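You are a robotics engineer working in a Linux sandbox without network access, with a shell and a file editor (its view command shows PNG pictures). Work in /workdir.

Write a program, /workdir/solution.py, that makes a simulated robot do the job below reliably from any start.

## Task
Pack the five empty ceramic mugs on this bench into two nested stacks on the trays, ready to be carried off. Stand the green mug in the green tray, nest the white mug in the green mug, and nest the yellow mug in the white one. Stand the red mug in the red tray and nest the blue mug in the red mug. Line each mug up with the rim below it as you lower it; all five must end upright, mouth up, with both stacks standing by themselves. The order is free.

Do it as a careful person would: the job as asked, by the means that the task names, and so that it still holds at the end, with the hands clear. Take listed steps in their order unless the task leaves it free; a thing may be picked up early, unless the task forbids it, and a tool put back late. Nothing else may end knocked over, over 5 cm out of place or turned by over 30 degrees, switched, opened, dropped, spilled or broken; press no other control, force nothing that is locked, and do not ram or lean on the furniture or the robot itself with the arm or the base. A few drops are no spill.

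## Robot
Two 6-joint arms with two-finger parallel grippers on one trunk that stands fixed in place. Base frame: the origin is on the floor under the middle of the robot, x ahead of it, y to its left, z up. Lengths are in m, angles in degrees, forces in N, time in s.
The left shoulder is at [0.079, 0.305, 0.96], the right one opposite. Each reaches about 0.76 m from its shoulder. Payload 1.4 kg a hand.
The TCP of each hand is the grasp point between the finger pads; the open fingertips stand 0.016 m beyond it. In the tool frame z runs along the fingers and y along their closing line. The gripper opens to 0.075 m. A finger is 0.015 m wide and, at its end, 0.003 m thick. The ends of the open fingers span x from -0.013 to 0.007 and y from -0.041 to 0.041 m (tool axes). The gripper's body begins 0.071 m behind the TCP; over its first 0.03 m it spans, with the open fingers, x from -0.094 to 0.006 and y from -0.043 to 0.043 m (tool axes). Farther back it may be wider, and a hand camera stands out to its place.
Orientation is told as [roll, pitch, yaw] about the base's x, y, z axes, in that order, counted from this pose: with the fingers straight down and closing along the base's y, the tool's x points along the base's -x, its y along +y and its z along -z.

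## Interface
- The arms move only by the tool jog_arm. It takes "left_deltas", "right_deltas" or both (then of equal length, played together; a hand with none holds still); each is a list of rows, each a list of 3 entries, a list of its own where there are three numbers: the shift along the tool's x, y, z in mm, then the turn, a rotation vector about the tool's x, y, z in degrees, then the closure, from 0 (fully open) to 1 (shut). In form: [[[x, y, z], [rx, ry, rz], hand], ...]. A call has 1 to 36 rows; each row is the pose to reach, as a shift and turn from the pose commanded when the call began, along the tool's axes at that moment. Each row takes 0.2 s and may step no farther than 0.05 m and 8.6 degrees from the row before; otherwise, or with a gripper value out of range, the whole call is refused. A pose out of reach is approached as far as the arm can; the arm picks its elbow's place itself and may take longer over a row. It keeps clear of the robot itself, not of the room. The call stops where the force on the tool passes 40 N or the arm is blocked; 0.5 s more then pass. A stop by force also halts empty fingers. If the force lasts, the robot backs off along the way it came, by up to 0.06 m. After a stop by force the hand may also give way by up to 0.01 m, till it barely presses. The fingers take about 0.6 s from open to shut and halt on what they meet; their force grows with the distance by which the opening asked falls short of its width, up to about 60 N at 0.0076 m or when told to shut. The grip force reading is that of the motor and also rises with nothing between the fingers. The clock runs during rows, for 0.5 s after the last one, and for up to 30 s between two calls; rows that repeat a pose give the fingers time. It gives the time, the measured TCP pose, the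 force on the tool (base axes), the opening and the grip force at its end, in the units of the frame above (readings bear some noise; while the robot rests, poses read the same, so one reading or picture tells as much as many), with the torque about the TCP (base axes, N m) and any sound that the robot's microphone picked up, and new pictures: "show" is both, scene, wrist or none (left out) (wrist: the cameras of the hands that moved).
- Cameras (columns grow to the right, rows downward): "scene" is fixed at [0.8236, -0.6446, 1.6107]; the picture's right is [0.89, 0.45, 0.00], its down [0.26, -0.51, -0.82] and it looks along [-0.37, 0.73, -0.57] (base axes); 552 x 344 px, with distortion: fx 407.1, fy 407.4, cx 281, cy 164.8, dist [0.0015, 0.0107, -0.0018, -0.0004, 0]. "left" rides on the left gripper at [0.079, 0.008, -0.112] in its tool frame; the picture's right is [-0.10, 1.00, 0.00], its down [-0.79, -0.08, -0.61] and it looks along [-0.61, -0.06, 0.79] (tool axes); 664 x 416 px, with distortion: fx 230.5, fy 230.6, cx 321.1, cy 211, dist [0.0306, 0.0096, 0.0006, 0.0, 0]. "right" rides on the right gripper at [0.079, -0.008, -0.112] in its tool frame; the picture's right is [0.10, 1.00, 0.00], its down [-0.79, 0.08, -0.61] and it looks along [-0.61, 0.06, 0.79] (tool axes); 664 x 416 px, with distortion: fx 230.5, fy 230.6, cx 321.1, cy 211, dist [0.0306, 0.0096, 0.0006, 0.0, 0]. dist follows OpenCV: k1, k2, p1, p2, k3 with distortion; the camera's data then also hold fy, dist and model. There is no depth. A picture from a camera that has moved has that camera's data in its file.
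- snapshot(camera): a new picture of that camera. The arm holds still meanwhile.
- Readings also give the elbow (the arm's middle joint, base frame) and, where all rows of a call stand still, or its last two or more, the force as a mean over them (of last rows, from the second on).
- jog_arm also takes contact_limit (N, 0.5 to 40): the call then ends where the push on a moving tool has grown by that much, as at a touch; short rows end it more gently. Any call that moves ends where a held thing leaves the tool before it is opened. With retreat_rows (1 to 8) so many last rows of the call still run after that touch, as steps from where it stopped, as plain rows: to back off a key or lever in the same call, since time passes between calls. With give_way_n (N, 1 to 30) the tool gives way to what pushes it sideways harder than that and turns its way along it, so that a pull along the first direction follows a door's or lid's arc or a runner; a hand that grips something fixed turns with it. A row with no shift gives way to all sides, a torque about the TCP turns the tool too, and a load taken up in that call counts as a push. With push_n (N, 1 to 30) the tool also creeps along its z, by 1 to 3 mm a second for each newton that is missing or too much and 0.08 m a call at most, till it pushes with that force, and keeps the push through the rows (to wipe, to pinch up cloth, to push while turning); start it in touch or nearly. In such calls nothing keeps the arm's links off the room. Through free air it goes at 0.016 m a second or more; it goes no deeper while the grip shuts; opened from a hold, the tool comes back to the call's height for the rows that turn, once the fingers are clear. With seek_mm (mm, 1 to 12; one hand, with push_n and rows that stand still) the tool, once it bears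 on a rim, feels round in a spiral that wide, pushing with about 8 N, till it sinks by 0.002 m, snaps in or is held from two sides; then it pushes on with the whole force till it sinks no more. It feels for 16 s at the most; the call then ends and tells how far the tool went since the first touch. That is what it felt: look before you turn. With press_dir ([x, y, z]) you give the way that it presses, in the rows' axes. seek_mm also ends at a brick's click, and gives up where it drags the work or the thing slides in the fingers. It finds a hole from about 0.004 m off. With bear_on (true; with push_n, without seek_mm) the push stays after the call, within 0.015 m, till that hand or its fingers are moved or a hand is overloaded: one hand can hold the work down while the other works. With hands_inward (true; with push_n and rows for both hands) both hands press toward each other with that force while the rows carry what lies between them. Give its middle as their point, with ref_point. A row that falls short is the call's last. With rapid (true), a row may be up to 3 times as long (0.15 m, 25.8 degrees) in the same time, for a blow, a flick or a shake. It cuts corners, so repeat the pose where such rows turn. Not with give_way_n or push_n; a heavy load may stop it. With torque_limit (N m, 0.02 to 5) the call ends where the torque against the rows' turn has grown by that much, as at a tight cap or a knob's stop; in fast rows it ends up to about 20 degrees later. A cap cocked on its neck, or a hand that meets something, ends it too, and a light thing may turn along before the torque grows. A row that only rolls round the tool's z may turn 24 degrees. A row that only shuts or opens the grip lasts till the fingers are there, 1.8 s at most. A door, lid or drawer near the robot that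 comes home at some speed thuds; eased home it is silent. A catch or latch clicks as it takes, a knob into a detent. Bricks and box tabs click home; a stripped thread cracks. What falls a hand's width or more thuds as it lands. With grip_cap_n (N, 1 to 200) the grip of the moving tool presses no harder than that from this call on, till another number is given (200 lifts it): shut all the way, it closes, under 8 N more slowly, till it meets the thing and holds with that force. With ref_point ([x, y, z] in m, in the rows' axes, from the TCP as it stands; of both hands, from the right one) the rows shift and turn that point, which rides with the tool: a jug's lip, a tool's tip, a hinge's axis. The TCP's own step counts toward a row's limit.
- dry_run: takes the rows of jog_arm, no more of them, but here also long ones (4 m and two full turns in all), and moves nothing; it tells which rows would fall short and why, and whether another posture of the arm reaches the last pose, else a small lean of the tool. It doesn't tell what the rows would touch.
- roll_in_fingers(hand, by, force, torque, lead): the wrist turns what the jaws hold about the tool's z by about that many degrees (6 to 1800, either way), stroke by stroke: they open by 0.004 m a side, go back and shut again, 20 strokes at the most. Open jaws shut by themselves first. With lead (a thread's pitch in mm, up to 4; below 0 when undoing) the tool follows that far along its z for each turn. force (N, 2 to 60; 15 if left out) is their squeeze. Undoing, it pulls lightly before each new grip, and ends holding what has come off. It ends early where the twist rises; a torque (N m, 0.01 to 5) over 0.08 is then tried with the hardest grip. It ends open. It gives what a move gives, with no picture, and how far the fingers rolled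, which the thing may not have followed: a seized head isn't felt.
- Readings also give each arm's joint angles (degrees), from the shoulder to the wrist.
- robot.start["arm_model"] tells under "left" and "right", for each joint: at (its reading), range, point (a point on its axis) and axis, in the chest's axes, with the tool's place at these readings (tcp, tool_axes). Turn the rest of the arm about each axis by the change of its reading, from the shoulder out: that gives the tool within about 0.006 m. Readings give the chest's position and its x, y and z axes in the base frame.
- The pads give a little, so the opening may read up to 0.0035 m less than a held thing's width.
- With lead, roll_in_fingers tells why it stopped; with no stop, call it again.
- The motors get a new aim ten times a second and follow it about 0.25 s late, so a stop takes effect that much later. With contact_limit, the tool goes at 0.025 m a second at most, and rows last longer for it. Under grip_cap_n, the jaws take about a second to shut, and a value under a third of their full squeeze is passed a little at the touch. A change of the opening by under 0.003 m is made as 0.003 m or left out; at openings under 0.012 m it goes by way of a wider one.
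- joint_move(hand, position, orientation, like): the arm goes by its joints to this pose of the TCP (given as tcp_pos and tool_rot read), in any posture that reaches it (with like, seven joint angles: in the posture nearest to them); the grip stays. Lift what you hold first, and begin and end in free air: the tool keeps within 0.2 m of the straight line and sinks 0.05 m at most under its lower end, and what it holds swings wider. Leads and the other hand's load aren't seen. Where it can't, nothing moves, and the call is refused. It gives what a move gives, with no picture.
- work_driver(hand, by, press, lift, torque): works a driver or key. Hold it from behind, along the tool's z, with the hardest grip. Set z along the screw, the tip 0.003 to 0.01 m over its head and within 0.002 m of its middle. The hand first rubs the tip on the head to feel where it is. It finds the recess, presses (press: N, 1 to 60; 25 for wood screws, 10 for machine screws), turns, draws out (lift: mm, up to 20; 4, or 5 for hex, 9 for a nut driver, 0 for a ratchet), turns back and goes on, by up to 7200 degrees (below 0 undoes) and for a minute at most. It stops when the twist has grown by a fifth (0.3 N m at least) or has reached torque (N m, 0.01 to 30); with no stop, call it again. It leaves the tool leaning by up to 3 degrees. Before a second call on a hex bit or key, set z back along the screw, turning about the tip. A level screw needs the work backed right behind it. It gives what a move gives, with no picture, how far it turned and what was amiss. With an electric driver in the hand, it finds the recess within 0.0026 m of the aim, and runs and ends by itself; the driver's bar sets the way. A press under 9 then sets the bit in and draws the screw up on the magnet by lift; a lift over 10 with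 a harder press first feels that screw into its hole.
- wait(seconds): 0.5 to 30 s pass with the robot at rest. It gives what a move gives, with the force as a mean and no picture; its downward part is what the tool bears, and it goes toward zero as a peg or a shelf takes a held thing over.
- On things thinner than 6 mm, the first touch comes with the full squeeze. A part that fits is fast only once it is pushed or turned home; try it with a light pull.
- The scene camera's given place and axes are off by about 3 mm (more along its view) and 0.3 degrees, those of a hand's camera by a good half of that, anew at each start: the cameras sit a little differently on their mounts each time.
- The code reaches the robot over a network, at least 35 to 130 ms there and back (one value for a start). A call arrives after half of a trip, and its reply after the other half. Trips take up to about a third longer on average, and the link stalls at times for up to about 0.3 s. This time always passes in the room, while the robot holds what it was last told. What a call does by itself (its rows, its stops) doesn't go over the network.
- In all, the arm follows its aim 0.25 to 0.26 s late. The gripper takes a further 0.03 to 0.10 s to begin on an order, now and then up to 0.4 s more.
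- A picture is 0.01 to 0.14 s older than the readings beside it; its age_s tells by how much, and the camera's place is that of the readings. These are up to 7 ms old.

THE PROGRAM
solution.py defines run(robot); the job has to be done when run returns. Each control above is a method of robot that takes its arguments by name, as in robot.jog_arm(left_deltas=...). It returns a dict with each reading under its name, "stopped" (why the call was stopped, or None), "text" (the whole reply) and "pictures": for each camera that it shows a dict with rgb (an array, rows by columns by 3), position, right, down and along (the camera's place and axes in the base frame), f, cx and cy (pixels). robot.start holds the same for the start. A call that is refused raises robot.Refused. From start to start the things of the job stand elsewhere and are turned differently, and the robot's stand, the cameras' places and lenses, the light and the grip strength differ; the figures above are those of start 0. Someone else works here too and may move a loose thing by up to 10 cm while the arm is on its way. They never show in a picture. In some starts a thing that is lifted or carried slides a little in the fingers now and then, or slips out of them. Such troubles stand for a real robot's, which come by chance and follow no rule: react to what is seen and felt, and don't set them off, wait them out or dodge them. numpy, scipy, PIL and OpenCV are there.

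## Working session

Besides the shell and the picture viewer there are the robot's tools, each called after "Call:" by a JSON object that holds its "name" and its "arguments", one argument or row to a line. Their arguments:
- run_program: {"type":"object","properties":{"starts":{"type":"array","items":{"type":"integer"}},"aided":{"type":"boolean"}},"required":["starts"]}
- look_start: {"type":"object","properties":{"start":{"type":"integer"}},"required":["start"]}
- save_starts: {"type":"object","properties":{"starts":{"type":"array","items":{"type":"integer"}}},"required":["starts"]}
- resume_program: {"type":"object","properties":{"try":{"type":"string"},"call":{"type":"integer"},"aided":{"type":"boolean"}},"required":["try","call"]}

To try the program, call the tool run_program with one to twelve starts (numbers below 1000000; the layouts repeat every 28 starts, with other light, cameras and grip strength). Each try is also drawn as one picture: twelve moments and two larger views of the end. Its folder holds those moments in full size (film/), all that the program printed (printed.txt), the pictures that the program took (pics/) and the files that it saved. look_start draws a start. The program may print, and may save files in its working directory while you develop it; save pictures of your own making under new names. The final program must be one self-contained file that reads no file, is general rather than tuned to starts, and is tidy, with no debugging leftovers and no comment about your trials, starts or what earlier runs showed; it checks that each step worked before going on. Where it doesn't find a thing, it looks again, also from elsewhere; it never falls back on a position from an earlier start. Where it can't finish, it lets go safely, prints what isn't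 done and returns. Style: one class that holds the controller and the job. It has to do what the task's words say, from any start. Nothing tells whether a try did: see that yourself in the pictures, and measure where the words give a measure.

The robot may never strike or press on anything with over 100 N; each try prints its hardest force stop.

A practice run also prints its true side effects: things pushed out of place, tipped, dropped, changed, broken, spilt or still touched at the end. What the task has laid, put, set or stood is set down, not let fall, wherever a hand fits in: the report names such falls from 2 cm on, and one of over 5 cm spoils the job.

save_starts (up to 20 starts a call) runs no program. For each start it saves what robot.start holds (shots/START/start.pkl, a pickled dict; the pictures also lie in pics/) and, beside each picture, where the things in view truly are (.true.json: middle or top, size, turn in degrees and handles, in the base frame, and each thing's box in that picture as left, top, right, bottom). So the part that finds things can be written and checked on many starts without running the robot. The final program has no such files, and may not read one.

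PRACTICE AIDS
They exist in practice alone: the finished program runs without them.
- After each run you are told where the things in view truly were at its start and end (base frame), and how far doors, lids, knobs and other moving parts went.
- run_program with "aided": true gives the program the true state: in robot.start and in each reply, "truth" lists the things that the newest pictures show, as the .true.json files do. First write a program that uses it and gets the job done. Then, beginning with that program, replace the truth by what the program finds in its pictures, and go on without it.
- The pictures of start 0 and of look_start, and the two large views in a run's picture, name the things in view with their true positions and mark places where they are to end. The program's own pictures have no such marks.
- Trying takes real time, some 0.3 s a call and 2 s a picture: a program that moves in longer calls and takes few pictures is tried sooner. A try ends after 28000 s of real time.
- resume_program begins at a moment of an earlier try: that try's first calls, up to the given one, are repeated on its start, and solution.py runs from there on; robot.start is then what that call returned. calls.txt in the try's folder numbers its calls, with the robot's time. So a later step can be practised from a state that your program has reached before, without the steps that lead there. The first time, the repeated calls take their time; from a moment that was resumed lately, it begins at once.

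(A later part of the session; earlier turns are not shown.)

View /workdir/dev/s.png

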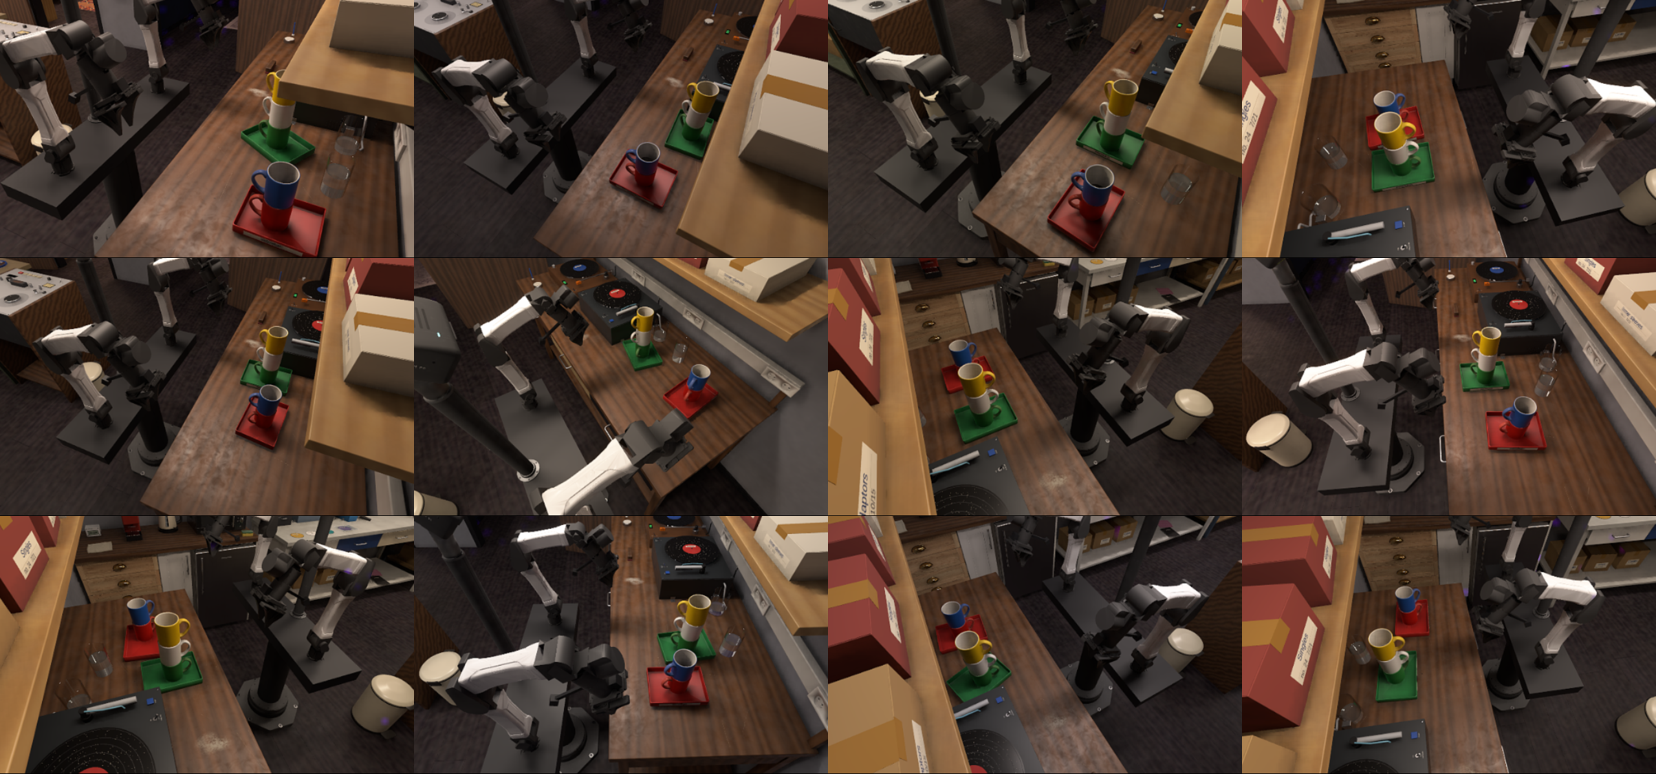

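View /workdir/runs/051_start209/film.png

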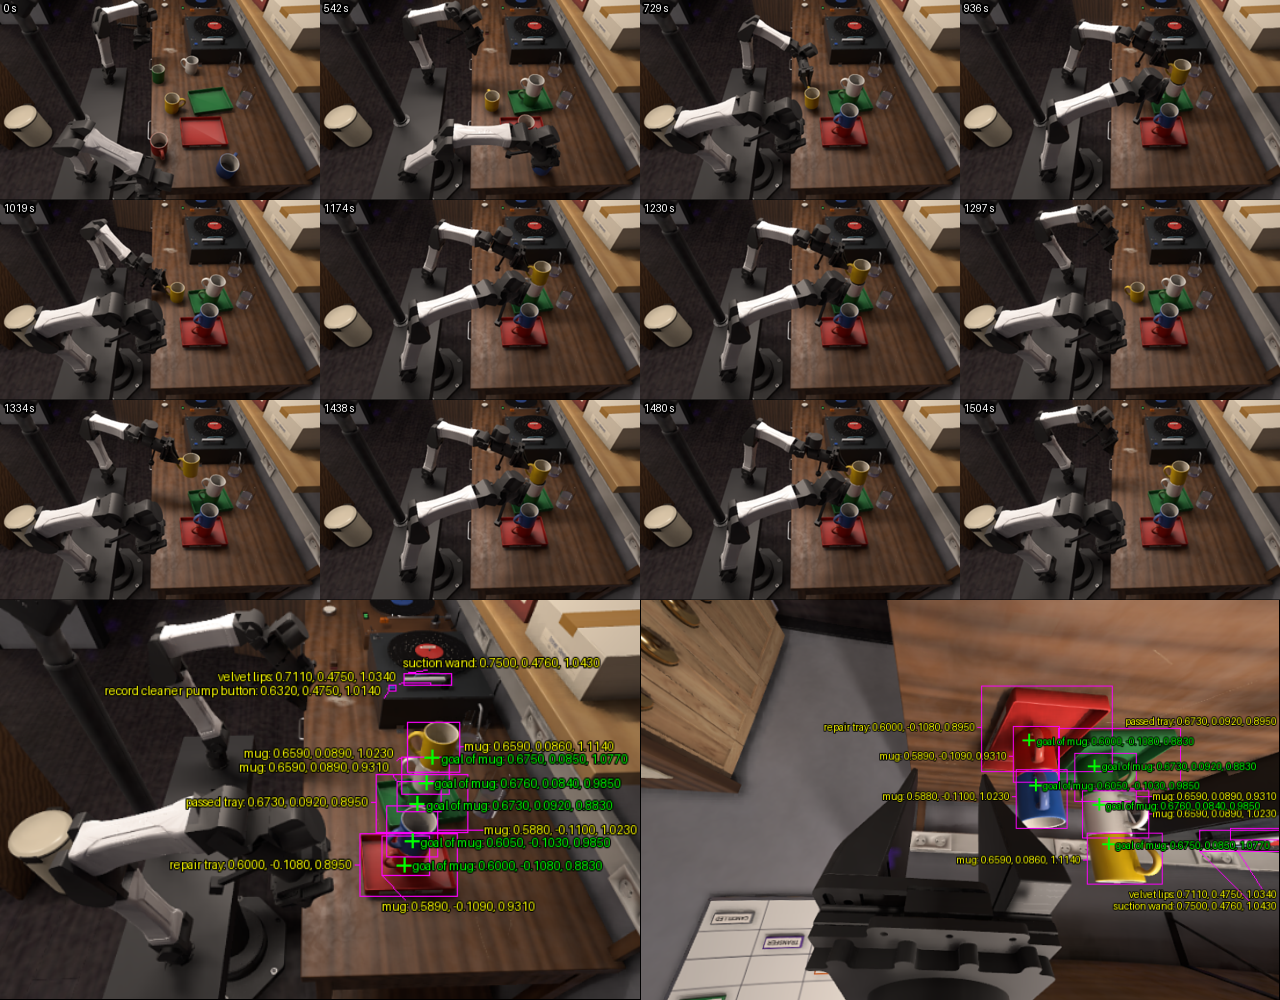

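```bash
cd /workdir; cmp solution.py runs/051_start200/solution.py && cmp solution.py old/final_051.py && echo same; wc -l solution.py; grep -n -i -E "open\(|pickle|truth|trial run|start [0-9]|debug|TODO|^class |^import |^from " solution.py; grep -c "print(" solution.py; grep -h -i "slipped" runs/051_start*/printed.txt | wc -l
```

```text
same
1752 solution.py
11:from itertools import product, takewhile
12:from types import SimpleNamespace as Record
14:import cv2
15:import numpy as np
16:from scipy.spatial.transform import Rotation
757:class MugPacker:
4
4
```

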